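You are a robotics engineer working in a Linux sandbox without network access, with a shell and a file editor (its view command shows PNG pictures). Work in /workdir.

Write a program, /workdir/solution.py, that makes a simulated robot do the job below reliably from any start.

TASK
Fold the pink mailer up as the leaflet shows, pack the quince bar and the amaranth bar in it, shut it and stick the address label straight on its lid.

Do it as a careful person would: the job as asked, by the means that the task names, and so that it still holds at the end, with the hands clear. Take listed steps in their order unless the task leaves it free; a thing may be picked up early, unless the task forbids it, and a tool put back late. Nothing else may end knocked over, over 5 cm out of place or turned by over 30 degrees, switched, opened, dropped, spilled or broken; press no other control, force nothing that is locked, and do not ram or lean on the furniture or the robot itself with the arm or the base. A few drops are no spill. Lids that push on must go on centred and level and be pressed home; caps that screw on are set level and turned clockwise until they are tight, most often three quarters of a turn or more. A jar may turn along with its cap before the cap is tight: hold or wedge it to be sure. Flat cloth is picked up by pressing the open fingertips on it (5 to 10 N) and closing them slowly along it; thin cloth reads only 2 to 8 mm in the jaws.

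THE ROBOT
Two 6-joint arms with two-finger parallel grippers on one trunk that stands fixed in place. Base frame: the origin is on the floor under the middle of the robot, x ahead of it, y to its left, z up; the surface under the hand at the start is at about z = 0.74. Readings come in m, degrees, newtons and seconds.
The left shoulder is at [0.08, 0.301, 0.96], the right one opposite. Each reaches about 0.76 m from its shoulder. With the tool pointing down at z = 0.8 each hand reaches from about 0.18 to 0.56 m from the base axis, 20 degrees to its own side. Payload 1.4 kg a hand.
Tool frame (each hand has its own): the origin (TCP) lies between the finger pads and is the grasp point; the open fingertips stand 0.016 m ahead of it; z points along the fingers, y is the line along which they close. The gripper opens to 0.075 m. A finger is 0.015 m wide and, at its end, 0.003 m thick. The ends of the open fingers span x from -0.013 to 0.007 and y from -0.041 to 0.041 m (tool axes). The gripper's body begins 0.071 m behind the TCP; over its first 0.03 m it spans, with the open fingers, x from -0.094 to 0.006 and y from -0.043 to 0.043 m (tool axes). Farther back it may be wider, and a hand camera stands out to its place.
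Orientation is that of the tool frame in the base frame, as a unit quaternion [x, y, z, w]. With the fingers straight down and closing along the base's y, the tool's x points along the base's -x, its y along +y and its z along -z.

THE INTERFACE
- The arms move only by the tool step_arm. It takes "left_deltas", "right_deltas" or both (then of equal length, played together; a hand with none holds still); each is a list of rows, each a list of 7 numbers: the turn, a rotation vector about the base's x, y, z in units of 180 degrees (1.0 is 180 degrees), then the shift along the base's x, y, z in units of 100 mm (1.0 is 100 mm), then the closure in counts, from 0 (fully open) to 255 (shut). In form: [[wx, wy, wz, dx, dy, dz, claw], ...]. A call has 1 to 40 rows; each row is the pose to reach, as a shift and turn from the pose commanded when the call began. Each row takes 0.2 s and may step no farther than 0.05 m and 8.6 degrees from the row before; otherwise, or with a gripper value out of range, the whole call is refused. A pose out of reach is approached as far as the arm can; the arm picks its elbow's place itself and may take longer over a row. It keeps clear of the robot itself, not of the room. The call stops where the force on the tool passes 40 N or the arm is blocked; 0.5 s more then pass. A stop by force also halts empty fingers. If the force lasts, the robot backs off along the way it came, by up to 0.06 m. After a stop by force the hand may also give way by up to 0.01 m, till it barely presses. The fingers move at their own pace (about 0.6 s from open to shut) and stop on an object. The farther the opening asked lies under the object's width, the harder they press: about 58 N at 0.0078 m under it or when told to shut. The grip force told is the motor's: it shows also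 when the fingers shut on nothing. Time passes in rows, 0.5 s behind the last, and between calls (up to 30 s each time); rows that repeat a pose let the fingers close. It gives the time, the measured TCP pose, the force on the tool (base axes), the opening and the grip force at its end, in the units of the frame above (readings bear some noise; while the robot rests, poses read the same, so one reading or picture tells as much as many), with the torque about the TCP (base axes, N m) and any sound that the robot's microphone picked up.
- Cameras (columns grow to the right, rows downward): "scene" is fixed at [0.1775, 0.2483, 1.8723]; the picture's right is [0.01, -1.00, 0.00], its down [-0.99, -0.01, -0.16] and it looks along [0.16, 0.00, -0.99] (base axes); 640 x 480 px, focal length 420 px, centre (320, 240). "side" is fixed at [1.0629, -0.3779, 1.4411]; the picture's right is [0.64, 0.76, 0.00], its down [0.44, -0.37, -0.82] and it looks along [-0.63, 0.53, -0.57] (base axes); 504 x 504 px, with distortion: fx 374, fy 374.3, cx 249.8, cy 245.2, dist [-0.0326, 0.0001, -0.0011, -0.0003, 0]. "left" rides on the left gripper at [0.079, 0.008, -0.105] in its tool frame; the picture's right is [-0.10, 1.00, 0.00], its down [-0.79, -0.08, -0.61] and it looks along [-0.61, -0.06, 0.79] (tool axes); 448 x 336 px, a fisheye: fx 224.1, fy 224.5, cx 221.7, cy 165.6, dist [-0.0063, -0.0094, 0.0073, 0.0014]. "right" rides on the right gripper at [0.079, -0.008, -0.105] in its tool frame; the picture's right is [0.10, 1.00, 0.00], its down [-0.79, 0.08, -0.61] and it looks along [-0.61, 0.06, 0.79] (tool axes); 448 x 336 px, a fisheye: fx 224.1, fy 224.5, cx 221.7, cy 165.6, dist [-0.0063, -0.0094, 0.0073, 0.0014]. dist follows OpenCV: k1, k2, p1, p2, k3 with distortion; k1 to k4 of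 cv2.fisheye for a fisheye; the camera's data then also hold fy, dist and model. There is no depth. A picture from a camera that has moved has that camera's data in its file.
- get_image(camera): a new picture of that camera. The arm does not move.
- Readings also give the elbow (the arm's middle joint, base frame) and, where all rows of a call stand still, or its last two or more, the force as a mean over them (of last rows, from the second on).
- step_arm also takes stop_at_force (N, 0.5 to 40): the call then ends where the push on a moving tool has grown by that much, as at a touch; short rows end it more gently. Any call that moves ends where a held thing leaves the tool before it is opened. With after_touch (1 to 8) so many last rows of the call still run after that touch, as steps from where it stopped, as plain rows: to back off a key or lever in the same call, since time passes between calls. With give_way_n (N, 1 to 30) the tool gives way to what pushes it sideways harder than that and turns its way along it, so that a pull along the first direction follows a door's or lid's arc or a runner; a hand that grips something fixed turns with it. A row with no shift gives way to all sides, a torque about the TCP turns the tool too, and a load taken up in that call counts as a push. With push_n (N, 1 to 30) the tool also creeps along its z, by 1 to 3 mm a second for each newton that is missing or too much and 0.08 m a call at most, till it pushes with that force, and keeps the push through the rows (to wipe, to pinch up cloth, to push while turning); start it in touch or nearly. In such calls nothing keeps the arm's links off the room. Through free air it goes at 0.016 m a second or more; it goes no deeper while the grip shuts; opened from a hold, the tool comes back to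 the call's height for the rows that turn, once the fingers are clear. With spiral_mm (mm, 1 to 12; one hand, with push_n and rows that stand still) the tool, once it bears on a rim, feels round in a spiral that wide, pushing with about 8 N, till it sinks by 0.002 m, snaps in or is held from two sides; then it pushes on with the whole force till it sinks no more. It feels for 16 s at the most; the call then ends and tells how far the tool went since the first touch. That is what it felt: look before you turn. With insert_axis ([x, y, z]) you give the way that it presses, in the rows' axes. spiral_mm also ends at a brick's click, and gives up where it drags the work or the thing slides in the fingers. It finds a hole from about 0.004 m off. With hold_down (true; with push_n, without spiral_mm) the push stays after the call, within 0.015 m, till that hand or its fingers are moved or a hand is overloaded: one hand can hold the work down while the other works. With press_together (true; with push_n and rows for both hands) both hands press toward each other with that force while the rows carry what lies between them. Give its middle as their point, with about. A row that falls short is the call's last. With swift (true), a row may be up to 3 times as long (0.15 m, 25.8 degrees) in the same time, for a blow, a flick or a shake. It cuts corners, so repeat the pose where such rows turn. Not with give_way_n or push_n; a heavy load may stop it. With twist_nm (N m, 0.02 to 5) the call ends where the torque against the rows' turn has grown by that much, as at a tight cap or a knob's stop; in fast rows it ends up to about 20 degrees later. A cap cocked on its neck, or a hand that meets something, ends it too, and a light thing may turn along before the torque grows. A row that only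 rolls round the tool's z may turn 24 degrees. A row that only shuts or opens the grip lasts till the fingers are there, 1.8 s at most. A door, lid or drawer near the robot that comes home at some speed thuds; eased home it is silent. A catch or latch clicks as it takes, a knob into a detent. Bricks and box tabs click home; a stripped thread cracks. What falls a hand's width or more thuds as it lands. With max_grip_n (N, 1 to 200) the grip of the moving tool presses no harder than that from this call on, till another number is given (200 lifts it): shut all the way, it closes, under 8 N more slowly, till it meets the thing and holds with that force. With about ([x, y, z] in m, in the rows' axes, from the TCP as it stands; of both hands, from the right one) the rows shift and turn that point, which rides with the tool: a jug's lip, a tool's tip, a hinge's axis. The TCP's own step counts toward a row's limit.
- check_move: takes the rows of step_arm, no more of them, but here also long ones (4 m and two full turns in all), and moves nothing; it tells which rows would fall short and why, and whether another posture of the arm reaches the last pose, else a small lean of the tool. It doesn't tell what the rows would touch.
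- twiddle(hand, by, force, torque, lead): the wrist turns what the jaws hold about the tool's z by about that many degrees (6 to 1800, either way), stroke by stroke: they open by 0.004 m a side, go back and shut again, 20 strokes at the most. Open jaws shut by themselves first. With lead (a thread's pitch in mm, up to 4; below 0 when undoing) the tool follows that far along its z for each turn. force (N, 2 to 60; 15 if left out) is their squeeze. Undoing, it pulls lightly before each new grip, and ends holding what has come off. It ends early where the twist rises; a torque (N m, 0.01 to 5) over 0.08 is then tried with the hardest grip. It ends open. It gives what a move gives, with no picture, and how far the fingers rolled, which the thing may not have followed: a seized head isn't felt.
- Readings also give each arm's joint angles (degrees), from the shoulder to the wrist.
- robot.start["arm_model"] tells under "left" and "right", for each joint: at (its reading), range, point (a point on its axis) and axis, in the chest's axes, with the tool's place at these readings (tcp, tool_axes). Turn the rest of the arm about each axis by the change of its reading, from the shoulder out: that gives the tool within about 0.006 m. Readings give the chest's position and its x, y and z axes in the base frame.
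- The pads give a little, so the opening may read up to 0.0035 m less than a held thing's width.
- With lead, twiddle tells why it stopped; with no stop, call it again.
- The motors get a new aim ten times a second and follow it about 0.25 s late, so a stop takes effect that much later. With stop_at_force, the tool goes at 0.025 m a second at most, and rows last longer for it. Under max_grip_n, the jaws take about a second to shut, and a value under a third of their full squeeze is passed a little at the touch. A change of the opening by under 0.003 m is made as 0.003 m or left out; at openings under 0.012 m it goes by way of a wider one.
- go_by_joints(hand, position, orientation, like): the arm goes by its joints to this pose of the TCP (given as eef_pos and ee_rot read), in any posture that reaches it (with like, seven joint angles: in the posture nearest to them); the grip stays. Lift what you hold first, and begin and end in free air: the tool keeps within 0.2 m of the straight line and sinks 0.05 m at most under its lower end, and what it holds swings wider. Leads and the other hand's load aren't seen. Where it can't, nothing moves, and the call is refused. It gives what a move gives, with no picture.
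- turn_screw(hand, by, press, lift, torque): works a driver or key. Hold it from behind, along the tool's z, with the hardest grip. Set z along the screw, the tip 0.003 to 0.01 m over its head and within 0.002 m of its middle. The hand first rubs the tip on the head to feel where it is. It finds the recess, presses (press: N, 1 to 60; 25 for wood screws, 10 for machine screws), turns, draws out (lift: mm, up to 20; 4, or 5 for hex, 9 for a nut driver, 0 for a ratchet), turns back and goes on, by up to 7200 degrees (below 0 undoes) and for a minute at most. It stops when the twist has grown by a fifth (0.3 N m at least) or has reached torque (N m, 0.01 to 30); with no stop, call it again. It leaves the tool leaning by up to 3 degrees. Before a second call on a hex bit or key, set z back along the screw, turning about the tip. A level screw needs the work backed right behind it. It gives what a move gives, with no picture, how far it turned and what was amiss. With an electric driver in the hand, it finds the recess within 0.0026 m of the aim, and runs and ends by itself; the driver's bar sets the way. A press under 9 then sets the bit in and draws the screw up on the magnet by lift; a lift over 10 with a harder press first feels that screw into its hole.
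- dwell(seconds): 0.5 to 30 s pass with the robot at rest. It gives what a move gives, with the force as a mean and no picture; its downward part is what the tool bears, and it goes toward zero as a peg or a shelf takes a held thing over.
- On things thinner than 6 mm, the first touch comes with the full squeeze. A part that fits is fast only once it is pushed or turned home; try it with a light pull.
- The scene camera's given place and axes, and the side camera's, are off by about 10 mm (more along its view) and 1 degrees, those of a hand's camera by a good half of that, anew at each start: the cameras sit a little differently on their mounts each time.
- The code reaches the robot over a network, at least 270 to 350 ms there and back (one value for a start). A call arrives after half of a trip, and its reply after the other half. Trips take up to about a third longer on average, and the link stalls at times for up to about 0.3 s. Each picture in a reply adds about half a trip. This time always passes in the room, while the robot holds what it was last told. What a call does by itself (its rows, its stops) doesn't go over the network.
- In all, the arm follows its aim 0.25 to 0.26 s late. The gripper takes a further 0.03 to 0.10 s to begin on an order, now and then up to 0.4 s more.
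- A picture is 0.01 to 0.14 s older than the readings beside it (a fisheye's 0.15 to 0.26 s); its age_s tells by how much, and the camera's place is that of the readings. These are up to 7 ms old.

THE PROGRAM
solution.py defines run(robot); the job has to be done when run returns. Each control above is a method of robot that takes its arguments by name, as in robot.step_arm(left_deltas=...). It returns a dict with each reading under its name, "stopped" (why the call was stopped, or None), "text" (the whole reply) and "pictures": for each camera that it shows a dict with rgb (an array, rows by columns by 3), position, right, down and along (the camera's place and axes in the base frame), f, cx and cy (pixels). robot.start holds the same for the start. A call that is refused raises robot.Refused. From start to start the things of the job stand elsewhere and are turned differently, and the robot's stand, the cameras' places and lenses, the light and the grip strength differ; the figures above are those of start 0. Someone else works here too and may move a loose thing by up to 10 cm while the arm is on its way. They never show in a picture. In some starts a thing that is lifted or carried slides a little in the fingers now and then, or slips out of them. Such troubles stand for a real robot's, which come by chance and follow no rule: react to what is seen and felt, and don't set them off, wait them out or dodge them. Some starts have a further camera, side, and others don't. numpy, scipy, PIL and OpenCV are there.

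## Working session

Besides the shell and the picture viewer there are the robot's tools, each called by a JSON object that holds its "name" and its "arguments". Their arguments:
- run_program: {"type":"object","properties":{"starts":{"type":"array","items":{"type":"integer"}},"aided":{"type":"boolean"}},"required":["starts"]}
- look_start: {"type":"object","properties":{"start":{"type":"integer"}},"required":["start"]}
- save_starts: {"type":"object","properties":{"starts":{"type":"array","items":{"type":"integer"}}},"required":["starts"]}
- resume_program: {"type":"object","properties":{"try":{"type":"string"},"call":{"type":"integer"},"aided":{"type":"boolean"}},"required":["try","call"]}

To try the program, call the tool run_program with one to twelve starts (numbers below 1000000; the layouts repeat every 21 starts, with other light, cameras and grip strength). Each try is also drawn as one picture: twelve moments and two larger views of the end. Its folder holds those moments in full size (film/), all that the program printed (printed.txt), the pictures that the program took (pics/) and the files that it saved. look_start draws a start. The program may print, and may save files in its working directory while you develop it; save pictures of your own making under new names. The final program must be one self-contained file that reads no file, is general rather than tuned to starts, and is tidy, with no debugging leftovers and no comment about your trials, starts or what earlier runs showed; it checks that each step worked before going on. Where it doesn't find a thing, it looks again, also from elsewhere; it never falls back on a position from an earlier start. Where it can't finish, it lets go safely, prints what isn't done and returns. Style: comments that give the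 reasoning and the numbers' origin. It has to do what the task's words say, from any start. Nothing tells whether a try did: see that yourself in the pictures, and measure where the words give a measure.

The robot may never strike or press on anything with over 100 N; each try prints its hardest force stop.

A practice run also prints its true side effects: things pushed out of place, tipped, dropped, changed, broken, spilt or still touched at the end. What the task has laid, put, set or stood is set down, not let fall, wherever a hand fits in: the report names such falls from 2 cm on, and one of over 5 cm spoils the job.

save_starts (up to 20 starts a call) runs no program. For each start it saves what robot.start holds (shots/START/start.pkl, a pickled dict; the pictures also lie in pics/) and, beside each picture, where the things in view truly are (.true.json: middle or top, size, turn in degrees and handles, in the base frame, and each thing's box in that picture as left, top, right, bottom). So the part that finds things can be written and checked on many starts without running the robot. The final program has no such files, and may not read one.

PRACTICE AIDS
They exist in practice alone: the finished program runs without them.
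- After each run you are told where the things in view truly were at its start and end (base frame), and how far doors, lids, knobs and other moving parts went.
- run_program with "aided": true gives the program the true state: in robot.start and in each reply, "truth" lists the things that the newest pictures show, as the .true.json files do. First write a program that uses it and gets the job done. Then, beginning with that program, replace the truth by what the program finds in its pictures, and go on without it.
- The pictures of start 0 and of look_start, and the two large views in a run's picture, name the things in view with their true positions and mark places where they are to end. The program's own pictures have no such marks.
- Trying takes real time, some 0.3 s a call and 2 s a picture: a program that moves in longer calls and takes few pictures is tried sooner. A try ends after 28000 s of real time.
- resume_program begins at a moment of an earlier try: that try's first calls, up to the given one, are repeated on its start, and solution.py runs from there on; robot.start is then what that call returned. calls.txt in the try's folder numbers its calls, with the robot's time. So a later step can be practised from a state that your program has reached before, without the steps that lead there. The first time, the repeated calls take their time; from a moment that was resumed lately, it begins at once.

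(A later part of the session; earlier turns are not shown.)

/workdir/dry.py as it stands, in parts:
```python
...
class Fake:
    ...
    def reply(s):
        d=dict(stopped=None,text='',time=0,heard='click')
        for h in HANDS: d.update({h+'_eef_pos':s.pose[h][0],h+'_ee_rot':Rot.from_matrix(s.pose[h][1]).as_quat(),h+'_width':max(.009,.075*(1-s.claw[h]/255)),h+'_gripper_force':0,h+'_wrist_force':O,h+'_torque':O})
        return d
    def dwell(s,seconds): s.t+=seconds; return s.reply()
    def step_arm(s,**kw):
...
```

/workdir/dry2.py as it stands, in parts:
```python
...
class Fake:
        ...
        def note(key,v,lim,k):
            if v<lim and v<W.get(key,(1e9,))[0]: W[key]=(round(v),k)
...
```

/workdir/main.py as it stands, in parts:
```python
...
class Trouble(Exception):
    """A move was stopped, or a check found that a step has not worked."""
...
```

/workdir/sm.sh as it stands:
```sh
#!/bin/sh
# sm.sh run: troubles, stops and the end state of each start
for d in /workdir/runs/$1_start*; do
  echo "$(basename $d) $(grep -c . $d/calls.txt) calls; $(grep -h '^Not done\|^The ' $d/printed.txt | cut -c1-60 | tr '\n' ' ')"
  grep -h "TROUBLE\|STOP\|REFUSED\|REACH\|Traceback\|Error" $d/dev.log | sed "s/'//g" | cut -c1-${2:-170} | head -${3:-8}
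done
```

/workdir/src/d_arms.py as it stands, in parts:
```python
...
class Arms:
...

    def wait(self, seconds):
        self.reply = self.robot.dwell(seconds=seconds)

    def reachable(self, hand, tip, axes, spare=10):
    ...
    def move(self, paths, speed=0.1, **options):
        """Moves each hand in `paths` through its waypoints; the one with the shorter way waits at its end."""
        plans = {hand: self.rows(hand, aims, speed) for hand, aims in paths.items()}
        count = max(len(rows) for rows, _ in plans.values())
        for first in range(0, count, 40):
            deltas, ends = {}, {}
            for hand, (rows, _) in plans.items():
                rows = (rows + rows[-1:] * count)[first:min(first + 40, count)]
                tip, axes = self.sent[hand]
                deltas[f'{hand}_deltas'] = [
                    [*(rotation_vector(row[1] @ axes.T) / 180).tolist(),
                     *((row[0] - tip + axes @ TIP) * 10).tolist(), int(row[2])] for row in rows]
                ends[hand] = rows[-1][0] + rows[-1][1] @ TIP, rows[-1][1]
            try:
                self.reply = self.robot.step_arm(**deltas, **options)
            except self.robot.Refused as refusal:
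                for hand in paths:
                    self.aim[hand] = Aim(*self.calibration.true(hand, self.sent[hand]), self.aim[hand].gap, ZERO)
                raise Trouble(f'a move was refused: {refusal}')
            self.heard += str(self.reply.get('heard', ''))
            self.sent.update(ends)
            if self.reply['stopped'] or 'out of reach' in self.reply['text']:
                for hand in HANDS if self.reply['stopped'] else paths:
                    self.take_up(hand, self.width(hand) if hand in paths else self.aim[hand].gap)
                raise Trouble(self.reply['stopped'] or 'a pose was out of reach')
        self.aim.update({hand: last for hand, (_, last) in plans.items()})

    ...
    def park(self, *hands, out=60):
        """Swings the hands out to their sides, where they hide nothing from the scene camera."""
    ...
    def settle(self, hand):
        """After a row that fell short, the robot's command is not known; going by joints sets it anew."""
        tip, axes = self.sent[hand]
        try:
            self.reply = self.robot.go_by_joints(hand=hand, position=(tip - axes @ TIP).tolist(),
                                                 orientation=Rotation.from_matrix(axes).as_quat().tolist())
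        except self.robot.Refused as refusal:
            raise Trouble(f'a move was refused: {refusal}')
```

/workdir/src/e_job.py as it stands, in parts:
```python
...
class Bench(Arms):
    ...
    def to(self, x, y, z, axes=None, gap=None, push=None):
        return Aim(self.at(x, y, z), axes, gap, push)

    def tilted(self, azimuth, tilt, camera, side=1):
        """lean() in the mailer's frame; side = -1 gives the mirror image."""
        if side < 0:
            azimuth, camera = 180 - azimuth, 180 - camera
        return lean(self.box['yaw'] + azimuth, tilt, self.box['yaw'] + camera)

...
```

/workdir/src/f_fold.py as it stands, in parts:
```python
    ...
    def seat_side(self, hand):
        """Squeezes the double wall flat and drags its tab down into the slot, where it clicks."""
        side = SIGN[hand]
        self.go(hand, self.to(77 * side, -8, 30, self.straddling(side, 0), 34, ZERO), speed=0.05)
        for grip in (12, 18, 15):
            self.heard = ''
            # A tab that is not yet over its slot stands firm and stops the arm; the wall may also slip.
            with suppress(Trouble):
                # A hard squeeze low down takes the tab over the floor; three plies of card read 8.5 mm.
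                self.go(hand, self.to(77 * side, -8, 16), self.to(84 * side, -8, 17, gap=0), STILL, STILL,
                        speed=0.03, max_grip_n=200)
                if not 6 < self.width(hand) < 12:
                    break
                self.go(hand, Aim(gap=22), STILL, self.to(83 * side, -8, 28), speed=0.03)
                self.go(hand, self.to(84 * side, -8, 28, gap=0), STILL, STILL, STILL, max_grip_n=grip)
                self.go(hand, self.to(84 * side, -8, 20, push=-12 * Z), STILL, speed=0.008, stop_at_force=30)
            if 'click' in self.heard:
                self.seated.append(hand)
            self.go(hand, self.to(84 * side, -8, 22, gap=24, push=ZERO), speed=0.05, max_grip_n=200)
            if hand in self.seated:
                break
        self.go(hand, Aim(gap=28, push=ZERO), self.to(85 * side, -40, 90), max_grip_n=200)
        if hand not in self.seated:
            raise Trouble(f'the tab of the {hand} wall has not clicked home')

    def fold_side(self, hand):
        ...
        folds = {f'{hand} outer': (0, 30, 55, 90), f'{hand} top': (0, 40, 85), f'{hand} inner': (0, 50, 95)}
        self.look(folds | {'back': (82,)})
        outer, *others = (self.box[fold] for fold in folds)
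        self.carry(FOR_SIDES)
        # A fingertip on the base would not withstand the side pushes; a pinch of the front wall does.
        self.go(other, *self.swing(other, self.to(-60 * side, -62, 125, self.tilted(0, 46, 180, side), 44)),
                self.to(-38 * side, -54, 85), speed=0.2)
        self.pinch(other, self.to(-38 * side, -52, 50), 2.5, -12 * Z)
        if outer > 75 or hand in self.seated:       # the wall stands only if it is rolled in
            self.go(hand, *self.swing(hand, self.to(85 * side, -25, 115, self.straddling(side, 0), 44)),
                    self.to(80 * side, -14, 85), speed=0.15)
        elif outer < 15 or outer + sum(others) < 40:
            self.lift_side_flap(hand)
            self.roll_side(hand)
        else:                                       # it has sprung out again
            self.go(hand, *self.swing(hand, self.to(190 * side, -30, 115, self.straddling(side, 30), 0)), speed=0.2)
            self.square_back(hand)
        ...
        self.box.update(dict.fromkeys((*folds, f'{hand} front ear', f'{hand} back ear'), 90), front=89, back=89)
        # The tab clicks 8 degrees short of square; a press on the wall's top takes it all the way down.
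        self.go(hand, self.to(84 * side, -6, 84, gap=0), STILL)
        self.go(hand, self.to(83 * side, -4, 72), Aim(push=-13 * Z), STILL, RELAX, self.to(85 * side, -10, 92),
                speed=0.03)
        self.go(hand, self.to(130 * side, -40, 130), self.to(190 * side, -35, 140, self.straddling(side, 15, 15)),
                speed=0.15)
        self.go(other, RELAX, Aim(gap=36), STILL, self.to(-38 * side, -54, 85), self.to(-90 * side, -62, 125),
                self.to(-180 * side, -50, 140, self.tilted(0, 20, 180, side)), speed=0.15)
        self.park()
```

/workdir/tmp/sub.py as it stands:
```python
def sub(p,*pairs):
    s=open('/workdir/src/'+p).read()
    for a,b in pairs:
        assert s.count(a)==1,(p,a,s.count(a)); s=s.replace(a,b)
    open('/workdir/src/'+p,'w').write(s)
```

View /workdir/tmp/x.png

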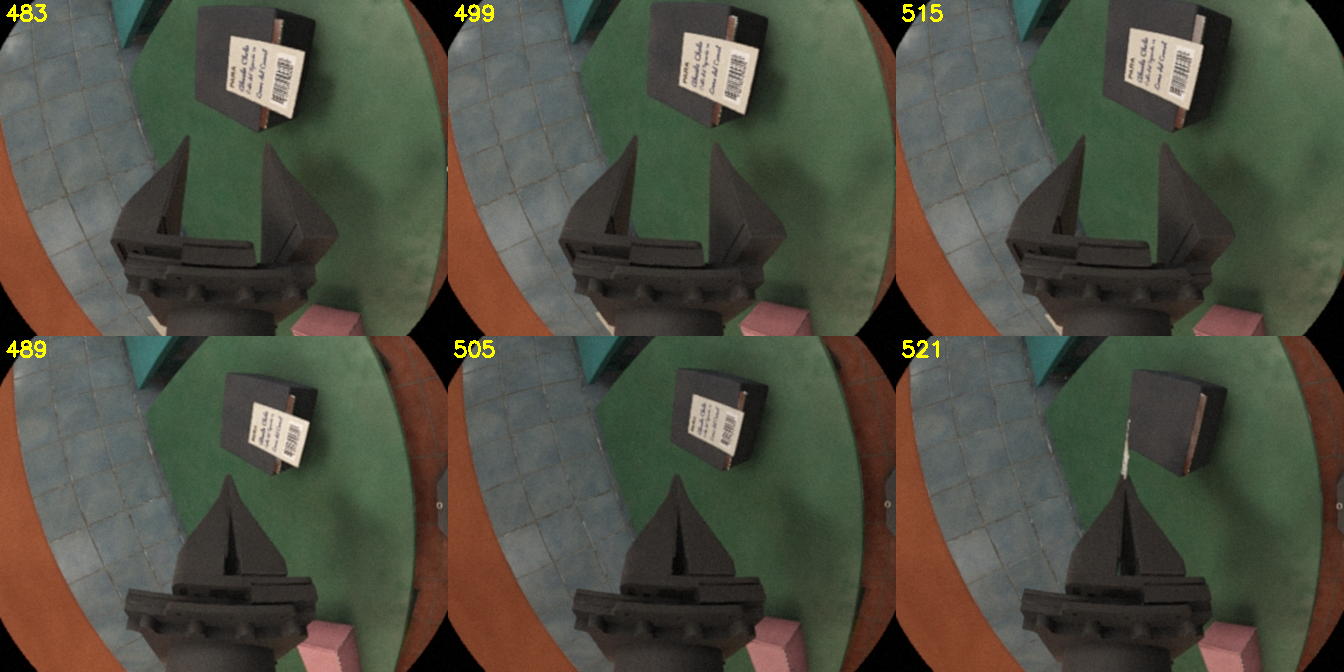

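{"name": "run_program", "arguments": {"starts": [102,101,115,117,120,108], "aided": true}}

```text
start 102: the program ran to its end; ended at 1360 s after 488 calls; force stops 0; side effects: none; picture: runs/128_start102/film.png
truly, at the start (base frame, m): pink mailer middle [0.439, -0.071, 0.741], turned -82.0 degrees; quince bar middle [0.335, 0.393, 0.75], turned 37.0 degrees; pink mailer inside top [0.443, -0.071, 0.743], turned -82.0 degrees; amaranth bar middle [0.504, 0.317, 0.749], turned -98.0 degrees; address label middle [0.39, -0.404, 0.815], turned -126.0 degrees; pink mailer left inner wall middle [0.412, 0.123, 0.741], turned to -0.0 degrees (shut 90.0, open 0.0); pink mailer front wall middle [0.355, -0.083, 0.741], turned to 0.0 degrees (shut 90.0, open 0.0); pink mailer right front ear middle [0.371, -0.19, 0.741], turned to -0.0 degrees (shut 90.0, open 0.0); pink mailer left wall top middle [0.417, 0.087, 0.741], turned to -0.0 degrees (shut 90.0, open 0.0); pink mailer left outer wall middle [0.422, 0.05, 0.741], turned to -0.0 degrees (shut 90.0, open 0.0); pink mailer left front ear middle [0.341, 0.024, 0.741], turned to -0.0 degrees (shut 90.0, open 0.0); pink mailer right outer wall middle [0.456, -0.193, 0.741], turned to -0.0 degrees (shut 90.0, open 0.0); pink mailer right wall top middle [0.461, -0.23, 0.741], turned to -0.0 degrees (shut 90.0, open 0.0); pink mailer left back ear middle [0.507, 0.047, 0.741], turned to 0.0 degrees (shut 90.0, open 0.0); pink mailer right inner wall middle [0.466, -0.266, 0.741], turned to -0.0 degrees (shut 90.0, open 0.0); pink mailer back wall middle [0.524, -0.059, 0.741], turned to -0.0 degrees (shut 90.0, open 0.0)
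truly, at the end (base frame, m): pink mailer middle [0.396, 0.063, 0.741], turned -82.0 degrees; quince bar middle [0.394, 0.059, 0.753], turned -81.0 degrees; pink mailer inside top [0.4, 0.064, 0.743], turned -82.0 degrees; amaranth bar middle [0.395, 0.06, 0.772], turned -82.0 degrees; address label middle [0.397, 0.044, 0.809], turned -82.0 degrees; label feeder middle [0.425, -0.429, 0.777], turned -126.0 degrees
truly, parts that move: pink mailer left inner wall turns from 90 (shut) to 0 (open) degrees: -0 at the start, -0.2 to 112.6 on the way, 87.9 at the end; pink mailer front wall turns from 90 (shut) to 0 (open) degrees: 0 at the start, -0.5 to 145.4 on the way, 89.3 at the end; pink mailer right front ear turns from 90 (shut) to 0 (open) degrees: -0 at the start, -24.5 to 154.3 on the way, 89.4 at the end; pink mailer left wall top turns from 90 (shut) to 0 (open) degrees: -0 at the start, -15.5 to 97.5 on the way, 91.5 at the end; pink mailer left outer wall turns from 90 (shut) to 0 (open) degrees: -0 at the start, -0.1 to 90.5 on the way, 89.6 at the end; pink mailer left front ear turns from 90 (shut) to 0 (open) degrees: -0 at the start, -24.5 to 166.7 on the way, 89.6 at the end; pink mailer right outer wall turns from 90 (shut) to 0 (open) degrees: -0 at the start, -0.1 to 90.4 on the way, 89.6 at the end; pink mailer right wall top turns from 90 (shut) to 0 (open) degrees: -0 at the start, -0 to 99.6 on the way, 94 at the end
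Trouble while trying to set the bars aside: the amaranth bar does not lie between the fingers
The mailer is folded, packed, shut and labelled.

start 101: the program ran to its end; ended at 1473 s after 508 calls; force stops 0; side effects: none; picture: runs/128_start101/film.png
truly, at the start (base frame, m): pink mailer middle [0.504, -0.013, 0.741], turned 136.0 degrees; quince bar middle [0.671, 0.196, 0.75], turned 145.0 degrees; pink mailer inside top [0.501, -0.016, 0.743], turned 136.0 degrees; amaranth bar middle [0.598, 0.358, 0.749], turned 78.0 degrees; address label middle [0.46, -0.402, 0.815], turned -80.0 degrees; pink mailer tuck flap middle [0.33, -0.191, 0.741], turned to -0.0 degrees (shut 90.0, open 0.0); pink mailer lid middle [0.386, -0.134, 0.741], turned to -0.0 degrees (shut 90.0, open 0.0); pink mailer right lid wing middle [0.313, -0.062, 0.741], turned to 0.0 degrees (shut 90.0, open 0.0); pink mailer back wall middle [0.444, -0.074, 0.741], turned to -0.0 degrees (shut 90.0, open 0.0); pink mailer left lid wing middle [0.459, -0.205, 0.741], turned to 0.0 degrees (shut 90.0, open 0.0); pink mailer right back ear middle [0.369, 0.003, 0.741], turned to 0.0 degrees (shut 90.0, open 0.0); pink mailer left back ear middle [0.522, -0.148, 0.741], turned to 0.0 degrees (shut 90.0, open 0.0); pink mailer right outer wall middle [0.417, 0.073, 0.741], turned to -0.0 degrees (shut 90.0, open 0.0); pink mailer right wall top middle [0.39, 0.099, 0.741], turned to -0.0 degrees (shut 90.0, open 0.0); pink mailer right inner wall middle [0.364, 0.125, 0.741], turned to -0.0 degrees (shut 90.0, open 0.0); label feeder middle [0.502, -0.395, 0.777], turned -80.0 degrees
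truly, at the end (base frame, m): pink mailer middle [0.412, 0.076, 0.741], turned -81.0 degrees; quince bar middle [0.413, 0.074, 0.753], turned 98.0 degrees; pink mailer inside top [0.416, 0.076, 0.743], turned -81.0 degrees; amaranth bar middle [0.412, 0.072, 0.772], turned 99.0 degrees; address label middle [0.418, 0.055, 0.809], turned -80.0 degrees; label feeder middle [0.502, -0.395, 0.777], turned -80.0 degrees
truly, parts that move: pink mailer tuck flap turns from 90 (shut) to 0 (open) degrees: -0 at the start, -0 to 130.2 on the way, 88.1 at the end; pink mailer lid turns from 90 (shut) to 0 (open) degrees: -0 at the start, -5.2 to 91.5 on the way, 91.5 at the end; pink mailer right lid wing turns from 90 (shut) to 0 (open) degrees: 0 at the start, 0 to 152.7 on the way, 90.1 at the end; pink mailer back wall turns from 90 (shut) to 0 (open) degrees: -0 at the start, -0 to 147.4 on the way, 91.1 at the end; pink mailer left lid wing turns from 90 (shut) to 0 (open) degrees: 0 at the start, 0 to 154.7 on the way, 91.6 at the end; pink mailer right back ear turns from 90 (shut) to 0 (open) degrees: 0 at the start, -28.7 to 159.4 on the way, 89.5 at the end; pink mailer left back ear turns from 90 (shut) to 0 (open) degrees: 0 at the start, -28.7 to 154.8 on the way, 89.5 at the end; pink mailer right outer wall turns from 90 (shut) to 0 (open) degrees: -0 at the start, -0.1 to 90.4 on the way, 89.6 at the end
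The mailer is folded, packed, shut and labelled.

start 115: the program ran to its end; ended at 1436 s after 489 calls; force stops 0; side effects: none; picture: runs/128_start115/film.png
truly, at the start (base frame, m): pink mailer middle [0.495, -0.106, 0.741], turned 1.0 degrees; quince bar middle [0.443, 0.288, 0.75], turned -122.0 degrees; pink mailer inside top [0.495, -0.102, 0.743], turned 1.0 degrees; amaranth bar middle [0.415, 0.423, 0.749], turned 52.0 degrees; address label middle [0.314, -0.318, 0.815], turned -105.0 degrees; pink mailer left lid wing middle [0.39, 0.062, 0.741], turned to 0.0 degrees (shut 90.0, open 0.0); pink mailer tuck flap middle [0.491, 0.144, 0.741], turned to -0.0 degrees (shut 90.0, open 0.0); pink mailer left inner wall middle [0.298, -0.109, 0.741], turned to -0.0 degrees (shut 90.0, open 0.0); pink mailer lid middle [0.492, 0.064, 0.741], turned to -0.0 degrees (shut 90.0, open 0.0); pink mailer left wall top middle [0.335, -0.108, 0.741], turned to -0.0 degrees (shut 90.0, open 0.0); pink mailer left back ear middle [0.386, -0.023, 0.741], turned to 0.0 degrees (shut 90.0, open 0.0); pink mailer left outer wall middle [0.372, -0.108, 0.741], turned to -0.0 degrees (shut 90.0, open 0.0); pink mailer back wall middle [0.493, -0.02, 0.741], turned to -0.0 degrees (shut 90.0, open 0.0); pink mailer left front ear middle [0.388, -0.191, 0.741], turned to -0.0 degrees (shut 90.0, open 0.0); pink mailer right lid wing middle [0.594, 0.065, 0.741], turned to 0.0 degrees (shut 90.0, open 0.0); label feeder middle [0.356, -0.329, 0.777], turned -105.0 degrees
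truly, at the end (base frame, m): pink mailer middle [0.395, 0.07, 0.741], turned -80.0 degrees; quince bar middle [0.393, 0.067, 0.753], turned 100.0 degrees; pink mailer inside top [0.399, 0.071, 0.743], turned -80.0 degrees; amaranth bar middle [0.393, 0.066, 0.772], turned -80.0 degrees; address label middle [0.394, 0.051, 0.809], turned -80.0 degrees; label feeder middle [0.356, -0.329, 0.777], turned -105.0 degrees
truly, parts that move: pink mailer left lid wing turns from 90 (shut) to 0 (open) degrees: 0 at the start, 0 to 152 on the way, 90 at the end; pink mailer tuck flap turns from 90 (shut) to 0 (open) degrees: -0 at the start, -1.9 to 130.2 on the way, 88.1 at the end; pink mailer left inner wall turns from 90 (shut) to 0 (open) degrees: -0 at the start, -0.4 to 113 on the way, 93.7 at the end; pink mailer lid turns from 90 (shut) to 0 (open) degrees: -0 at the start, -6.3 to 91.5 on the way, 91.5 at the end; pink mailer left wall top turns from 90 (shut) to 0 (open) degrees: -0 at the start, -7.8 to 98 on the way, 85.6 at the end; pink mailer left back ear turns from 90 (shut) to 0 (open) degrees: 0 at the start, -27.9 to 154.5 on the way, 89.5 at the end; pink mailer left outer wall turns from 90 (shut) to 0 (open) degrees: -0 at the start, -0 to 90.5 on the way, 89.6 at the end; pink mailer back wall turns from 90 (shut) to 0 (open) degrees: -0 at the start, -0 to 147.2 on the way, 91.1 at the end
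The mailer is folded, packed, shut and labelled.

start 117: the program ran to its end; ended at 1226 s after 443 calls; force stops 0; side effects: none; picture: runs/128_start117/film.png
truly, at the start (base frame, m): pink mailer middle [0.46, 0.147, 0.741], turned 165.0 degrees; quince bar middle [0.262, 0.407, 0.75], turned -26.0 degrees; pink mailer inside top [0.459, 0.143, 0.743], turned 165.0 degrees; amaranth bar middle [0.571, 0.442, 0.749], turned 79.0 degrees; address label middle [0.323, -0.26, 0.815], turned -90.0 degrees; pink mailer right lid wing middle [0.318, 0.01, 0.741], turned to 0.0 degrees (shut 90.0, open 0.0); pink mailer right back ear middle [0.334, 0.094, 0.741], turned to 0.0 degrees (shut 90.0, open 0.0); pink mailer right front ear middle [0.377, 0.256, 0.741], turned to -0.0 degrees (shut 90.0, open 0.0); pink mailer lid middle [0.416, -0.017, 0.741], turned to -0.0 degrees (shut 90.0, open 0.0); pink mailer tuck flap middle [0.396, -0.094, 0.741], turned to -0.0 degrees (shut 90.0, open 0.0); pink mailer right inner wall middle [0.27, 0.198, 0.741], turned to -0.0 degrees (shut 90.0, open 0.0); pink mailer right wall top middle [0.305, 0.188, 0.741], turned to -0.0 degrees (shut 90.0, open 0.0); pink mailer back wall middle [0.438, 0.064, 0.741], turned to -0.0 degrees (shut 90.0, open 0.0); pink mailer right outer wall middle [0.342, 0.179, 0.741], turned to -0.0 degrees (shut 90.0, open 0.0); pink mailer front wall middle [0.482, 0.23, 0.741], turned to 0.0 degrees (shut 90.0, open 0.0); pink mailer left lid wing middle [0.515, -0.042, 0.741], turned to 0.0 degrees (shut 90.0, open 0.0)
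truly, at the end (base frame, m): pink mailer middle [0.384, 0.101, 0.741], turned -88.0 degrees; quince bar middle [0.398, 0.469, 0.75], turned 0.0 degrees; pink mailer inside top [0.388, 0.102, 0.743], turned -88.0 degrees; amaranth bar middle [0.524, 0.469, 0.749], turned 0.0 degrees; address label middle [0.323, -0.26, 0.815], turned -90.0 degrees; label feeder middle [0.366, -0.26, 0.777], turned -90.0 degrees; pink mailer left lid wing middle [0.433, 0.205, 0.859], turned to 0.5 degrees (shut 90.0, open 0.0); pink mailer left wall top middle [0.381, 0.187, 0.809], turned to 93.1 degrees (shut 90.0, open 0.0); pink mailer left front ear middle [0.353, 0.186, 0.774], turned to 89.5 degrees (shut 90.0, open 0.0); pink mailer left outer wall middle [0.381, 0.19, 0.776], turned to 89.6 degrees (shut 90.0, open 0.0); pink mailer left inner wall middle [0.381, 0.183, 0.776], turned to 86.3 degrees (shut 90.0, open 0.0)
truly, parts that move: pink mailer right lid wing turns from 90 (shut) to 0 (open) degrees: 0 at the start, 0 to 0.6 on the way, 0.1 at the end; pink mailer right back ear turns from 90 (shut) to 0 (open) degrees: 0 at the start, -27.9 to 160.1 on the way, 89.5 at the end; pink mailer right front ear turns from 90 (shut) to 0 (open) degrees: -0 at the start, -17.7 to 149.6 on the way, 89.5 at the end; pink mailer lid turns from 90 (shut) to 0 (open) degrees: -0 at the start, -3.5 to 0.6 on the way, -0.4 at the end; pink mailer tuck flap turns from 90 (shut) to 0 (open) degrees: -0 at the start, -0 to 0.6 on the way, 0.4 at the end; pink mailer right inner wall turns from 90 (shut) to 0 (open) degrees: -0 at the start, -0.1 to 109.8 on the way, 92.5 at the end; pink mailer right wall top turns from 90 (shut) to 0 (open) degrees: -0 at the start, -0 to 99.2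 on the way, 86.9 at the end; pink mailer back wall turns from 90 (shut) to 0 (open) degrees: -0 at the start, -0.1 to 146.8 on the way, 89.8 at the end
Trouble while trying to fold the right side wall: the tab of the right wall has not clicked home
Trouble while trying to fold the right side wall: the tab of the right wall has not clicked home
Trouble while trying to fold the right side wall: the tab of the right wall has not clicked home
Trouble while trying to fold the right side wall: the tab of the right wall has not clicked home
Trouble while trying to fold the right side wall: the tab of the right wall has not clicked home
Trouble while trying to fold the right side wall: the tab of the right wall has not clicked home
Not done: fold the right side wall; pack the quince bar; pack the amaranth bar; fold the right wing; fold the left wing; shut the lid; stick the label on; check that the lid has stayed shut

start 120: the program ran to its end; ended at 1291 s after 457 calls; force stops 0; side effects: none; picture: runs/128_start120/film.png
truly, at the start (base frame, m): pink mailer middle [0.438, -0.042, 0.741], turned 15.0 degrees; quince bar middle [0.458, 0.38, 0.75], turned -76.0 degrees; pink mailer inside top [0.437, -0.038, 0.743], turned 15.0 degrees; amaranth bar middle [0.332, 0.301, 0.749], turned -16.0 degrees; address label middle [0.321, -0.318, 0.815], turned -84.0 degrees; pink mailer left outer wall middle [0.32, -0.074, 0.741], turned to -0.0 degrees (shut 90.0, open 0.0); pink mailer tuck flap middle [0.371, 0.199, 0.741], turned to -0.0 degrees (shut 90.0, open 0.0); pink mailer left wall top middle [0.284, -0.084, 0.741], turned to -0.0 degrees (shut 90.0, open 0.0); pink mailer left front ear middle [0.356, -0.151, 0.741], turned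 to -0.0 degrees (shut 90.0, open 0.0); pink mailer left inner wall middle [0.249, -0.094, 0.741], turned to -0.0 degrees (shut 90.0, open 0.0); pink mailer lid middle [0.393, 0.122, 0.741], turned to -0.0 degrees (shut 90.0, open 0.0); pink mailer left lid wing middle [0.295, 0.094, 0.741], turned to 0.0 degrees (shut 90.0, open 0.0); pink mailer left back ear middle [0.312, 0.011, 0.741], turned to 0.0 degrees (shut 90.0, open 0.0); pink mailer front wall middle [0.461, -0.124, 0.741], turned to 0.0 degrees (shut 90.0, open 0.0); pink mailer right lid wing middle [0.491, 0.148, 0.741], turned to 0.0 degrees (shut 90.0, open 0.0); pink mailer back wall middle [0.415, 0.041, 0.741], turned to -0.0 degrees (shut 90.0, open 0.0)
truly, at the end (base frame, m): pink mailer middle [0.404, 0.064, 0.741], turned -81.0 degrees; quince bar middle [0.401, 0.064, 0.753], turned -81.0 degrees; pink mailer inside top [0.408, 0.064, 0.743], turned -81.0 degrees; amaranth bar middle [0.402, 0.06, 0.772], turned -81.0 degrees; address label middle [0.409, 0.044, 0.809], turned -84.0 degrees; label feeder middle [0.363, -0.313, 0.777], turned -84.0 degrees
truly, parts that move: pink mailer left outer wall turns from 90 (shut) to 0 (open) degrees: -0 at the start, -0 to 90.6 on the way, 89.6 at the end; pink mailer tuck flap turns from 90 (shut) to 0 (open) degrees: -0 at the start, -0 to 125.8 on the way, 88.1 at the end; pink mailer left wall top turns from 90 (shut) to 0 (open) degrees: -0 at the start, -1.2 to 97.7 on the way, 91.4 at the end; pink mailer left front ear turns from 90 (shut) to 0 (open) degrees: -0 at the start, -21.8 to 166.4 on the way, 89.5 at the end; pink mailer left inner wall turns from 90 (shut) to 0 (open) degrees: -0 at the start, -0.9 to 112.3 on the way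, 88 at the end; pink mailer lid turns from 90 (shut) to 0 (open) degrees: -0 at the start, -5.1 to 91.5 on the way, 91.5 at the end; pink mailer left lid wing turns from 90 (shut) to 0 (open) degrees: 0 at the start, 0 to 154.4 on the way, 91.4 at the end; pink mailer left back ear turns from 90 (shut) to 0 (open) degrees: 0 at the start, -28.8 to 156.8 on the way, 89.5 at the end
The mailer is folded, packed, shut and labelled.

start 108: the program ran to its end; ended at 1466 s after 501 calls; force stops 0; side effects: none; picture: runs/128_start108/film.png
truly, at the start (base frame, m): pink mailer middle [0.48, -0.025, 0.741], turned -112.0 degrees; quince bar middle [0.337, 0.348, 0.75], turned 28.0 degrees; pink mailer inside top [0.483, -0.026, 0.743], turned -112.0 degrees; amaranth bar middle [0.329, 0.177, 0.749], turned 139.0 degrees; address label middle [0.399, -0.388, 0.815], turned -86.0 degrees; pink mailer right front ear middle [0.361, -0.093, 0.741], turned to -0.0 degrees (shut 90.0, open 0.0); pink mailer left front ear middle [0.442, 0.107, 0.741], turned to -0.0 degrees (shut 90.0, open 0.0); pink mailer front wall middle [0.401, 0.007, 0.741], turned to 0.0 degrees (shut 90.0, open 0.0); pink mailer right outer wall middle [0.434, -0.138, 0.741], turned to -0.0 degrees (shut 90.0, open 0.0); pink mailer right wall top middle [0.42, -0.173, 0.741], turned to -0.0 degrees (shut 90.0, open 0.0); pink mailer right inner wall middle [0.406, -0.207, 0.741], turned to -0.0 degrees (shut 90.0, open 0.0); pink mailer left outer wall middle [0.525, 0.089, 0.741], turned to -0.0 degrees (shut 90.0, open 0.0); pink mailer left wall top middle [0.539, 0.124, 0.741], turned to -0.0 degrees (shut 90.0, open 0.0); pink mailer left inner wall middle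 [0.553, 0.157, 0.741], turned to -0.0 degrees (shut 90.0, open 0.0); pink mailer right back ear middle [0.517, -0.156, 0.741], turned to 0.0 degrees (shut 90.0, open 0.0); pink mailer back wall middle [0.559, -0.057, 0.741], turned to -0.0 degrees (shut 90.0, open 0.0)
truly, at the end (base frame, m): pink mailer middle [0.398, 0.063, 0.741], turned -81.0 degrees; quince bar middle [0.394, 0.056, 0.753], turned -81.0 degrees; pink mailer inside top [0.402, 0.063, 0.743], turned -81.0 degrees; amaranth bar middle [0.397, 0.06, 0.772], turned 99.0 degrees; address label middle [0.397, 0.046, 0.809], turned -82.0 degrees; label feeder middle [0.441, -0.385, 0.777], turned -86.0 degrees
truly, parts that move: pink mailer right front ear turns from 90 (shut) to 0 (open) degrees: -0 at the start, -25.1 to 147.1 on the way, 89.5 at the end; pink mailer left front ear turns from 90 (shut) to 0 (open) degrees: -0 at the start, -25.1 to 168.1 on the way, 89.5 at the end; pink mailer front wall turns from 90 (shut) to 0 (open) degrees: 0 at the start, -0.7 to 145.6 on the way, 89.3 at the end; pink mailer right outer wall turns from 90 (shut) to 0 (open) degrees: -0 at the start, -0.1 to 90.4 on the way, 89.6 at the end; pink mailer right wall top turns from 90 (shut) to 0 (open) degrees: -0 at the start, -0.1 to 94.1 on the way, 93.4 at the end; pink mailer right inner wall turns from 90 (shut) to 0 (open) degrees: -0 at the start, -0.1 to 112.8 on the way, 86 at the end; pink mailer left outer wall turns from 90 (shut) to 0 (open) degrees: -0 at the start, -0.1 to 90.6 on the way, 89.6 at the end; pink mailer left wall top turns from 90 (shut) to 0 (open) degrees: -0 at the start, -19.8 to 98.2 on the way, 90.5 at the end
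The mailer is folded, packed, shut and labelled.
```

```bash
cd /workdir; ./sm.sh 128; grep -h "^   held" runs/128_start*/dev.log | sed 's/np.float64//g'
```

```text
128_start101 508 calls; The mailer is folded, packed, shut and labelled. 
128_start102 488 calls; The mailer is folded, packed, shut and labelled. 
   TROUBLE the amaranth bar does not lie between the fingers [] 1120
128_start108 501 calls; The mailer is folded, packed, shut and labelled. 
128_start115 489 calls; The mailer is folded, packed, shut and labelled. 
227 626s seat_side:1565<fold_side L[-84,-8,27]w13f1 STOP stopped in row 1 (left hand): the held thing left the tool; the commanded pose is now the measured one box=(391,1
232 638s seat_side:1566<fold_side L[-85,-9,26]w9f19 STOP stopped in row 6 (left hand): the force on the tool changed by as much as was asked; the commanded pose now lies 
237 649s seat_side:1566<fold_side L[-85,-10,22]w9f11 STOP stopped in row 5 (left hand): the force on the tool changed by as much as was asked; the commanded pose now lies
128_start117 443 calls; Not done: fold the right side wall; pack the quince bar; pac 
252 699s seat_side:1566<fold_side L[-86,-8,28]w9f6 STOP stopped in row 4 (left hand): the force on the tool changed by as much as was asked; the commanded pose now lies o
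257 709s seat_side:1566<fold_side L[-86,-9,26]w9f4 STOP stopped in row 5 (left hand): the force on the tool changed by as much as was asked; the commanded pose now lies o
   TROUBLE the tab of the right wall has not clicked home [] 1574
   TROUBLE the tab of the right wall has not clicked home [] 1574
   TROUBLE the tab of the right wall has not clicked home [] 1574
   TROUBLE the tab of the right wall has not clicked home [] 1574
   TROUBLE the tab of the right wall has not clicked home [] 1574
   TROUBLE the tab of the right wall has not clicked home [] 1574
128_start120 457 calls; The mailer is folded, packed, shut and labelled. 
   held [20.0, 41.0] -1.4 0.88 true mid [23, 10, 90, 1, 'tilt27']
   held [13.0, 43.0] 1.4 0.84 true mid [16, 9, 90, 0, 'tilt26']
   held [19.0, 39.0] -1.9 0.89 true mid [21, 4, 89, 0, 'tilt24']
   held [19.0, 54.0] -4.5 0.76 true mid [16, 15, 87, 0, 'tilt21']
   held [15.0, 35.0] -0.6 0.9 true mid [15, 1, 86, 0, 'tilt19']
   held [16.0, 37.0] -0.7 0.9 true mid [15, 2, 86, 0, 'tilt21']
   held [17.0, 43.0] 3.2 0.75 true mid [19, 7, 91, 0, 'tilt30']
   held [17.0, 39.0] 3.2 0.76 true mid [20, 3, 90, 0, 'tilt28']
   held [13.0, 31.0] 7.8 0.81 true mid [21, -3, 94, 2, 'tilt49']
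   held [19.0, 39.0] -2.1 0.8 true mid [18, 6, 95, -4, 'tilt50']
```

```bash
cd /workdir; awk '/== fold the right side/{f=1} f' runs/128_start117/dev.log | sed 's/<fold_side//; s/stopped in row.*asked;[^A-Z]*//' | cut -c1-130 | grep -v "park\|from_above" | head -75
```

```text
== fold the right side wall (call 264)
   look {'x': 395, 'y': 108, 'yaw': -89, 'back': 89, 'RO': -3, 'RT': 5, 'RI': -1} true (389, 111, -89) {'RO': 0, 'RT': 0, 'RI': 0,
266 738s fold_side:1583 L[-37,-56,84]w44f2 
267 742s pinch:1285 L[-38,-55,47]w3f19 box=(385,111,-89)
268 748s lift_side_flap:1503 R[208,-32,11]w60f3 
269 750s feel_table:1247<lift_side_flap R[210,-32,3]w60f18 
270 751s feel_table:1250<lift_side_flap R[209,-32,8]w60f2 
   level right -2.4
271 753s lift_side_flap:1506 R[211,-32,3]w60f15 
272 755s lift_side_flap:1507 L[-37,-54,47]w3f17 R[205,-32,3]w61f12 
273 758s lift_side_flap:1509 R[172,-32,60]w61f6 RI=17 RT=30
274 763s lift_side_flap:1511 
275 763s lift_side_flap:1512 right 
276 765s lift_side_flap:1514 L[-38,-55,47]w3f18 R[208,-30,56]w60f2 RI=5 RT=14
   misfit 0.067
   misfit 0.163
277 766s lift_side_flap:1520 R[212,-30,7]w60f5 RT=11
278 771s lift_side_flap:1521 R[61,-29,105]w60f6 RI=16 RT=64
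279 775s lift_side_flap:1523 
280 778s lift_side_flap:1524 R[196,-30,127]w60f3 RI=7 RT=34
281 781s roll_side:1543 R[187,-14,48]w0f3 RO=27
282 784s roll_side:1545 R[100,-15,67]w50f3 RT=48 RO=80
283 785s roll_side:1547 R[74,-17,57]w68f2 RI=14 RT=68 RO=90
284 788s roll_side:1549 R[77,-18,39]w46f3 RI=38 RT=99
285 789s roll_side:1549 R[82,-17,30]w33f5 RI=62
286 790s seat_side:1554 R[74,-10,30]w32f3 RBE=90 RI=56
287 792s seat_side:1560 R[84,-6,19]w9f5 RI=110 RT=70
288 795s seat_side:1564 R[84,-8,26]w22f2 
289 797s seat_side:1565 R[84,-8,27]w9f3 RI=107 RT=73
290 800s seat_side:1566 R[86,-10,22]w9f26 RI=102 RT=78
291 802s seat_side:1569 R[85,-9,21]w24f1 HEARD click RI=99 RT=81
292 804s seat_side:1560 R[84,-7,17]w8f5 
293 806s seat_side:1564 R[83,-9,27]w22f2 
294 808s seat_side:1565 R[84,-9,27]w9f4 box=(385,109,-89)
295 811s seat_side:1566 R[86,-10,22]w9f26 
296 812s seat_side:1569 R[84,-7,21]w24f2 RI=96 RT=84
297 814s seat_side:1560 R[85,-6,17]w9f3 
298 816s seat_side:1564 R[84,-8,25]w22f1 
299 819s seat_side:1565 R[84,-8,27]w9f3 
300 822s seat_side:1566 R[86,-9,22]w9f27 
301 823s seat_side:1569 R[85,-10,21]w24f3 
302 825s seat_side:1572 R[85,-43,89]w28f3 
   TROUBLE the tab of the right wall has not clicked home [] 1574
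   BACK OFF
303 827s back_off:1011 L[-37,-54,49]w15f1 R[86,-42,89]w40f2 
304 832s back_off:1020 L[-136,-53,140]w15f5 
305 836s back_off:1020 R[185,-58,149]w40f3 
307 843s settle:815<back_off 
308 844s settle:815<back_off 
   look {'x': 393, 'y': 105, 'yaw': -89, 'back': 90, 'RO': 90, 'RT': 3, 'RI': -1} true (385, 109, -89) {'RO': 90, 'RT': 84, 'RI': 
310 852s fold_side:1583 L[-37,-54,87]w44f3 
311 855s pinch:1285 L[-39,-52,50]w3f20 
312 864s fold_side:1587 R[80,-14,87]w43f2 
313 866s seat_side:1554 R[78,-8,31]w36f1 
314 868s seat_side:1560 R[83,-8,15]w8f4 
315 871s seat_side:1564 R[83,-8,27]w22f4 
316 873s seat_side:1565 R[83,-8,27]w9f2 
317 876s seat_side:1566 R[85,-10,22]w9f26 
318 878s seat_side:1569 R[83,-8,22]w24f2 
319 880s seat_side:1560 R[83,-7,16]w9f5 
320 882s seat_side:1564 R[83,-7,27]w22f2 
321 885s seat_side:1565 R[83,-9,27]w9f5 
322 887s seat_side:1566 R[85,-10,22]w9f26 
323 889s seat_side:1569 R[85,-8,22]w25f2 
324 891s seat_side:1560 R[83,-6,18]w9f3 
325 893s seat_side:1564 R[83,-8,27]w22f1 
326 896s seat_side:1565 R[83,-7,28]w9f4 
327 898s seat_side:1566 R[86,-10,21]w9f27 
328 900s seat_side:1569 R[84,-8,21]w24f3 
329 902s seat_side:1572 R[85,-40,89]w28f6 
   TROUBLE the tab of the right wall has not clicked home [] 1574
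   BACK OFF
330 904s back_off:1011 L[-36,-52,50]w14f2 R[85,-40,89]w40f1 box=(385,107,-89)
331 908s back_off:1020 L[-136,-51,142]w14f2 
332 912s back_off:1020 R[185,-58,149]w40f4 
```

```bash
cd /workdir; awk '/== fold the left side/{f=1} /== fold the right/{f=0} f' runs/128_start115/dev.log | sed 's/<fold_side//; s/stopped in row.*asked;[^A-Z]*//' | cut -c1-130 | grep -A24 "roll_side:1549" | head -32
```

```text
222 616s roll_side:1549 L[-74,-19,41]w45f5 LI=33 LT=98
223 618s roll_side:1549 L[-83,-18,31]w33f3 LI=63
224 619s seat_side:1554 L[-75,-10,30]w33f2 LI=56 LFE=89
225 621s seat_side:1560 L[-84,-5,19]w8f12 LI=112 LT=68
226 624s seat_side:1564 L[-83,-8,27]w22f3 LI=105
227 626s seat_side:1565 L[-84,-8,27]w13f1 STOP stopped in row 1 (left hand): the held thing left the tool; the commanded pose is n
228 628s seat_side:1569 L[-82,-7,24]w24f3 box=(390,107,-89) LI=95 LT=73
229 630s seat_side:1560 L[-84,-7,17]w8f3 LI=111 LT=69
230 632s seat_side:1564 L[-84,-8,28]w22f4 LI=105
231 635s seat_side:1565 L[-84,-9,28]w9f1 LI=111
232 638s seat_side:1566 L[-85,-9,26]w9f19 STOP 
233 639s seat_side:1569 L[-85,-12,18]w25f2 
234 641s seat_side:1560 L[-85,-11,13]w8f2 
235 644s seat_side:1564 L[-83,-10,24]w22f3 
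236 647s seat_side:1565 L[-85,-11,24]w9f3 LI=108 LT=72
237 649s seat_side:1566 L[-85,-10,22]w9f11 STOP HEARD click LI=100 LT=80
238 650s seat_side:1569 L[-85,-11,20]w24f2 
239 652s seat_side:1572 L[-85,-43,86]w28f3 
240 654s fold_side:1601 L[-85,-10,80]w0f3 
241 658s fold_side:1602 L[-86,-13,89]w0f2 LI=85 LT=95
242 660s fold_side:1604 L[-190,-37,137]w0f4 
243 664s fold_side:1606 R[180,-51,141]w36f4 
244 670s park:809 L[-441,-182,208]w0f2 R[651,-196,211]w36f3 
```

```bash
cd /workdir; grep -n "seated\|heard" src/*.py; cd tmp && python3 - <<'E'
from sub import sub
sub('d_arms.py',("""    def wait(self, seconds):
        self.reply = self.robot.dwell(seconds=seconds)
""","""    def note(self, reply):
        self.reply = reply
        self.heard += str(reply.get('heard', ''))

    def wait(self, seconds):
        self.note(self.robot.dwell(seconds=seconds))
"""),("""                self.reply = self.robot.step_arm(**deltas, **options)
""","""                self.note(self.robot.step_arm(**deltas, **options))
"""),("""            self.heard += str(self.reply.get('heard', ''))
""",""),("""            self.reply = self.robot.go_by_joints(hand=hand, position=(tip - axes @ TIP).tolist(),
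                                                 orientation=Rotation.from_matrix(axes).as_quat().tolist())
""","""            self.note(self.robot.go_by_joints(hand=hand, position=(tip - axes @ TIP).tolist(),
                                              orientation=Rotation.from_matrix(axes).as_quat().tolist()))
"""))
sub('f_fold.py',("""            self.heard = ''
            # A tab""","""            # A tab"""),("""            if 'click' in self.heard:
                self.seated.append(hand)
""",""),("""            if hand in self.seated:
                break
""","""            if 'click' in self.heard:       # it may come only as the jaws let go
                break
"""),("""        if hand not in self.seated:
            raise Trouble(f'the tab""","""        if 'click' not in self.heard:
            raise Trouble(f'the tab"""),("if outer > 75 or hand in self.seated:       # the wall","if outer > 75 or 'click' in self.heard:     # the wall"),
("""        if hand not in self.seated:
            self.seat_side(hand)
""","""        if 'click' not in self.heard:
            self.seat_side(hand)
"""),("""                self.to(-180 * side, -50, 140, self.tilted(0, 20, 180, side)), speed=0.15)
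        self.park()
""","""                self.to(-180 * side, -50, 140, self.tilted(0, 20, 180, side)), speed=0.15)
        self.park()
        self.heard = ''                     # the next click is the other wall's
"""))
E
cd ..; grep -h "HEARD" runs/1[12]*/dev.log | sed 's/^[0-9]* [0-9]*s \([a-z_]*\):.*HEARD \([a-z]*\).*/\1 \2/' | sort | uniq -c; for f in runs/1[12]*/dev.log; do grep -c "HEARD click" $f; done | sort | uniq -c; sed -n 1,175p src/e_job.py
```

```text
src/d_arms.py:108:        self.heard = ''
src/d_arms.py:203:            self.heard += str(self.reply.get('heard', ''))
src/e_job.py:211:        self.seated, self.packed = [], []   # the side walls that have clicked home, and the bars in the box
src/f_fold.py:322:            self.heard = ''
src/f_fold.py:333:            if 'click' in self.heard:
src/f_fold.py:334:                self.seated.append(hand)
src/f_fold.py:336:            if hand in self.seated:
src/f_fold.py:339:        if hand not in self.seated:
src/f_fold.py:352:        if outer > 75 or hand in self.seated:       # the wall stands only if it is rolled in
src/f_fold.py:363:        if hand not in self.seated:
     53 seat_side click
     13 0
      3 1
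     25 2
# ----------------------------------------------------------------------------------------- the job

# The mailer's stations (x, y, yaw). At each, the hands reach the flaps in hand from both sides within
# their joints' ranges, and stay off the robot's chest and the label feeder on the right.
FOR_WALLS = (0.385, 0.08, 0)
FOR_SIDES = (0.385, 0.105, -90)
FOR_PACKING = (0.41, 0.08, -38)
FOR_LID = (0.4, 0.07, -81)
OUT_OF_THE_WAY = (0.43, -0.03, -60)

# The blank turns about the middle of its smallest enclosing circle (radius 245 mm). It is slid by two
# fingertips that press on it, at spots well inside its outline.
HUB = np.array([0, 0.045, 0])
SPOTS = np.vstack([block(span(-66, 66, 23), span(-92, 200, 23)), block((-140, -115, 115, 140), (-30, 0, 30))])

# Left of y = 0.385 the bars are clear of the turning blank and of the hands that fold it. Their places
# there begin at both ends of the reach, so that the first bar leaves room for the second.
ASIDE = 0.385
BAR_PLACES = [(x / 100, y) for x in (53, 40, 54, 38, 51, 42, 36, 34, 32, 49, 44, 46) for y in (0.47, 0.45, 0.43, 0.5)]
LID_TOP = 71.5


class Bench(Arms):
    """Finds the things, and keeps track of the mailer."""

    def __init__(self, robot):
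        super().__init__(robot)
        self.box = {}
        self.table = self.label = None

    def at(self, x, y, z=0):
        """A point of the mailer's frame (mm, z from the table) in the base frame."""
        origin, axes = box_pose(self.box)
        return origin + axes @ (x, y, z) / 1000

    def on_box(self, point):
        origin, axes = box_pose(self.box)
        return (point - origin) @ axes * 1000

    def along(self, x, y, z=0):
        return box_pose(self.box)[1] @ (x, y, z)

    def to(self, x, y, z, axes=None, gap=None, push=None):
        return Aim(self.at(x, y, z), axes, gap, push)

    def tilted(self, azimuth, tilt, camera, side=1):
        """lean() in the mailer's frame; side = -1 gives the mirror image."""
        if side < 0:
            azimuth, camera = 180 - azimuth, 180 - camera
        return lean(self.box['yaw'] + azimuth, tilt, self.box['yaw'] + camera)

    def inside_table(self, point):
        return cv2.pointPolygonTest(self.table, (point[0] * 1000, point[1] * 1000), True) / 1000

    def off_feeder(self, tip, axes):
        """Whether a hand at this pose keeps 15 mm from the label and its feeder (144 x 120 mm in all)."""
        origin, turn = standing(*self.label[:3])
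        x, y, z = ((np.vstack([BULK, ZERO]) @ axes.T + tip - origin) @ turn).T
        return not np.any((abs(x - 0.032) < 0.087) & (abs(y) < 0.075) & (z < FEEDER_TOP - TABLE + 0.015))

    def on_table(self, station):
        """The station, moved out if need be: the front wall, 52 mm off its middle, gets pressed down."""
        edge = 0.5 - self.inside_table((0.5, station[1]))
        return max(station[0], edge + 0.062), *station[1:]

    def place(self):
        return np.array([self.box[key] for key in PLACE])

    def off_station(self, station):
        x, y, yaw = self.place() - station
        return np.hypot(x, y) > 0.012 or abs(wrap(yaw)) > 5

    def overview(self):
        """The scene camera's picture with the hands parked; an arm in its way turns to the rear meanwhile."""
        self.park()
        picture = self.picture('scene')
        if picture.aslant:
            self.park(LEFT if picture.pose[0][1] > 0 else RIGHT, out=115)
            picture = self.picture('scene')
            self.park()
        return picture

    def from_hand(self, hand, turn, radius, tilt=0):
        """A picture from 0.28 m over the table (the lid stands 0.23 m high), so far out from the shoulder."""
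        view = Aim(shoulder(hand) + radius * toward(turn), lean(turn, tilt, turn + 180), OPEN)
        self.go(hand, *self.swing(hand, self.raised(hand, view, 0.06 * Z)), STILL, speed=0.2)
        picture = self.picture(hand)
        self.park(hand)
        return picture

    def search(self, what, find, least, hands):
        """Looks for a thing with the scene camera, and then with the hands from several places."""
        found = find(self.overview())
        for turn, (radius, tilt), hand in itertools.product((0, -35, 35), ((0.33, 15), (0.25, 0)), hands):
            if found.score > least:
                break
            found = find(self.from_hand(hand, turn, radius, tilt))
        if found.score <= least:
            raise Trouble(f'{what} is not to be found')
        return found

    def from_above(self):
        """A picture of the mailer from above: the scene camera's if that hangs overhead, else a hand's."""
        picture = self.picture('scene')
        if not picture.aslant:
            return picture
        hand, middle = LEFT if self.box['y'] > 0 else RIGHT, self.at(0, 0)
        distance = np.linalg.norm((middle - shoulder(hand))[:2])
        return self.from_hand(hand, heading(hand, middle), min(distance - 0.05, 0.36))

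    def look(self, guesses=None, *pictures):
        """Fits the mailer's place anew, and the folds in `guesses`, each from the best of its angles."""
        guesses, pictures = guesses or {}, pictures or [self.from_above()]
        for picture in pictures:
            picture.mind_table(self.table)

        def misfit(state):
            return np.mean([picture.misfit(state) for picture in pictures])

        def fit(state):
            states = ({**state, 'base': 0, **dict(zip(guesses, angles))}
                      for angles in itertools.product(*guesses.values()))
            state = min(states, key=misfit)
            # A fold that the outline hardly shows can run astray; the guess then stands.
            fitted, placed = (fit_mailer(pictures, state, free) for free in (PLACE + tuple(guesses), PLACE))
            return fitted if misfit(fitted) < misfit(placed) + 0.005 else placed

        state = fit(fit(self.box))          # the second round picks its guesses at the right place
        if misfit(state) > 0.1:             # it has been pushed, or someone has moved it
            found = pictures[0].find_mailer(self.box, 0.15, 45)
            state = min(state, fit({**self.box, **dict(zip(PLACE, found))}), key=misfit)
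        self.box = state

    def look_closely(self, hand, view, guesses):
        """Fits folds that the scene camera sees edge on, in a picture that this hand takes at the aim `view`."""
        place = self.place()
        self.go(hand, *self.swing(hand, view), STILL, speed=0.2)
        self.look(guesses, self.picture(hand))
        self.box.update(zip(PLACE, place))
        self.park()

    def look_again(self):
        """With the hands at the mailer, makes sure that nobody has moved it while they came."""
        before = self.place()
        self.look({}, self.picture('scene'))
        if self.off_station(before):
            raise Trouble('the mailer has been moved')
        self.box.update(zip(PLACE, before))

    def view_poses(self, hand, count, seed):
        """Varied poses, like those of the work, from which this hand's camera sees the blank's middle."""
        random, poses = np.random.default_rng(seed), []
        for _ in range(4000):
            middle = self.at(*random.uniform((-50, -10), (50, 90)))
            out = heading(hand, middle)
            roll = np.linspace(-90, 90, count)[len(poses)]
            axes = lean(out + random.uniform(-100, 100), random.uniform(5, 48), out + 180 + roll)
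            # The fingertips then lie in the picture's middle, and the blank's middle 20 degrees above.
            sight = axes @ (-0.31, 0, 0.95)
            tip = middle - sight * random.uniform(0.24, 0.3) + axes @ (-0.078, 0, 0.121)
            if sight[2] < -0.65 and tip[2] > FEEDER_TOP + 0.035 and tip[0] < 0.55 and self.reachable(hand, tip, axes):
                poses.append(Aim(tip, axes, OPEN))
                if len(poses) == count:
                    break
        return poses

    def calibrate(self, count):
        """Adds `count` views of the flat blank from each hand to the calibration."""
        before = self.overview()
        views = [self.calibration.view('scene', before, self.box)]
        for hand in HANDS:
            for aim in self.view_poses(hand, count, len(self.calibration.views)):
                self.go(hand, *self.swing(hand, aim), STILL, speed=0.2)
                views.append(self.calibration.view(hand, self.picture(hand), self.box))
            self.go(hand, self.shifted(hand, 0.03 * Z), speed=0.2)
```

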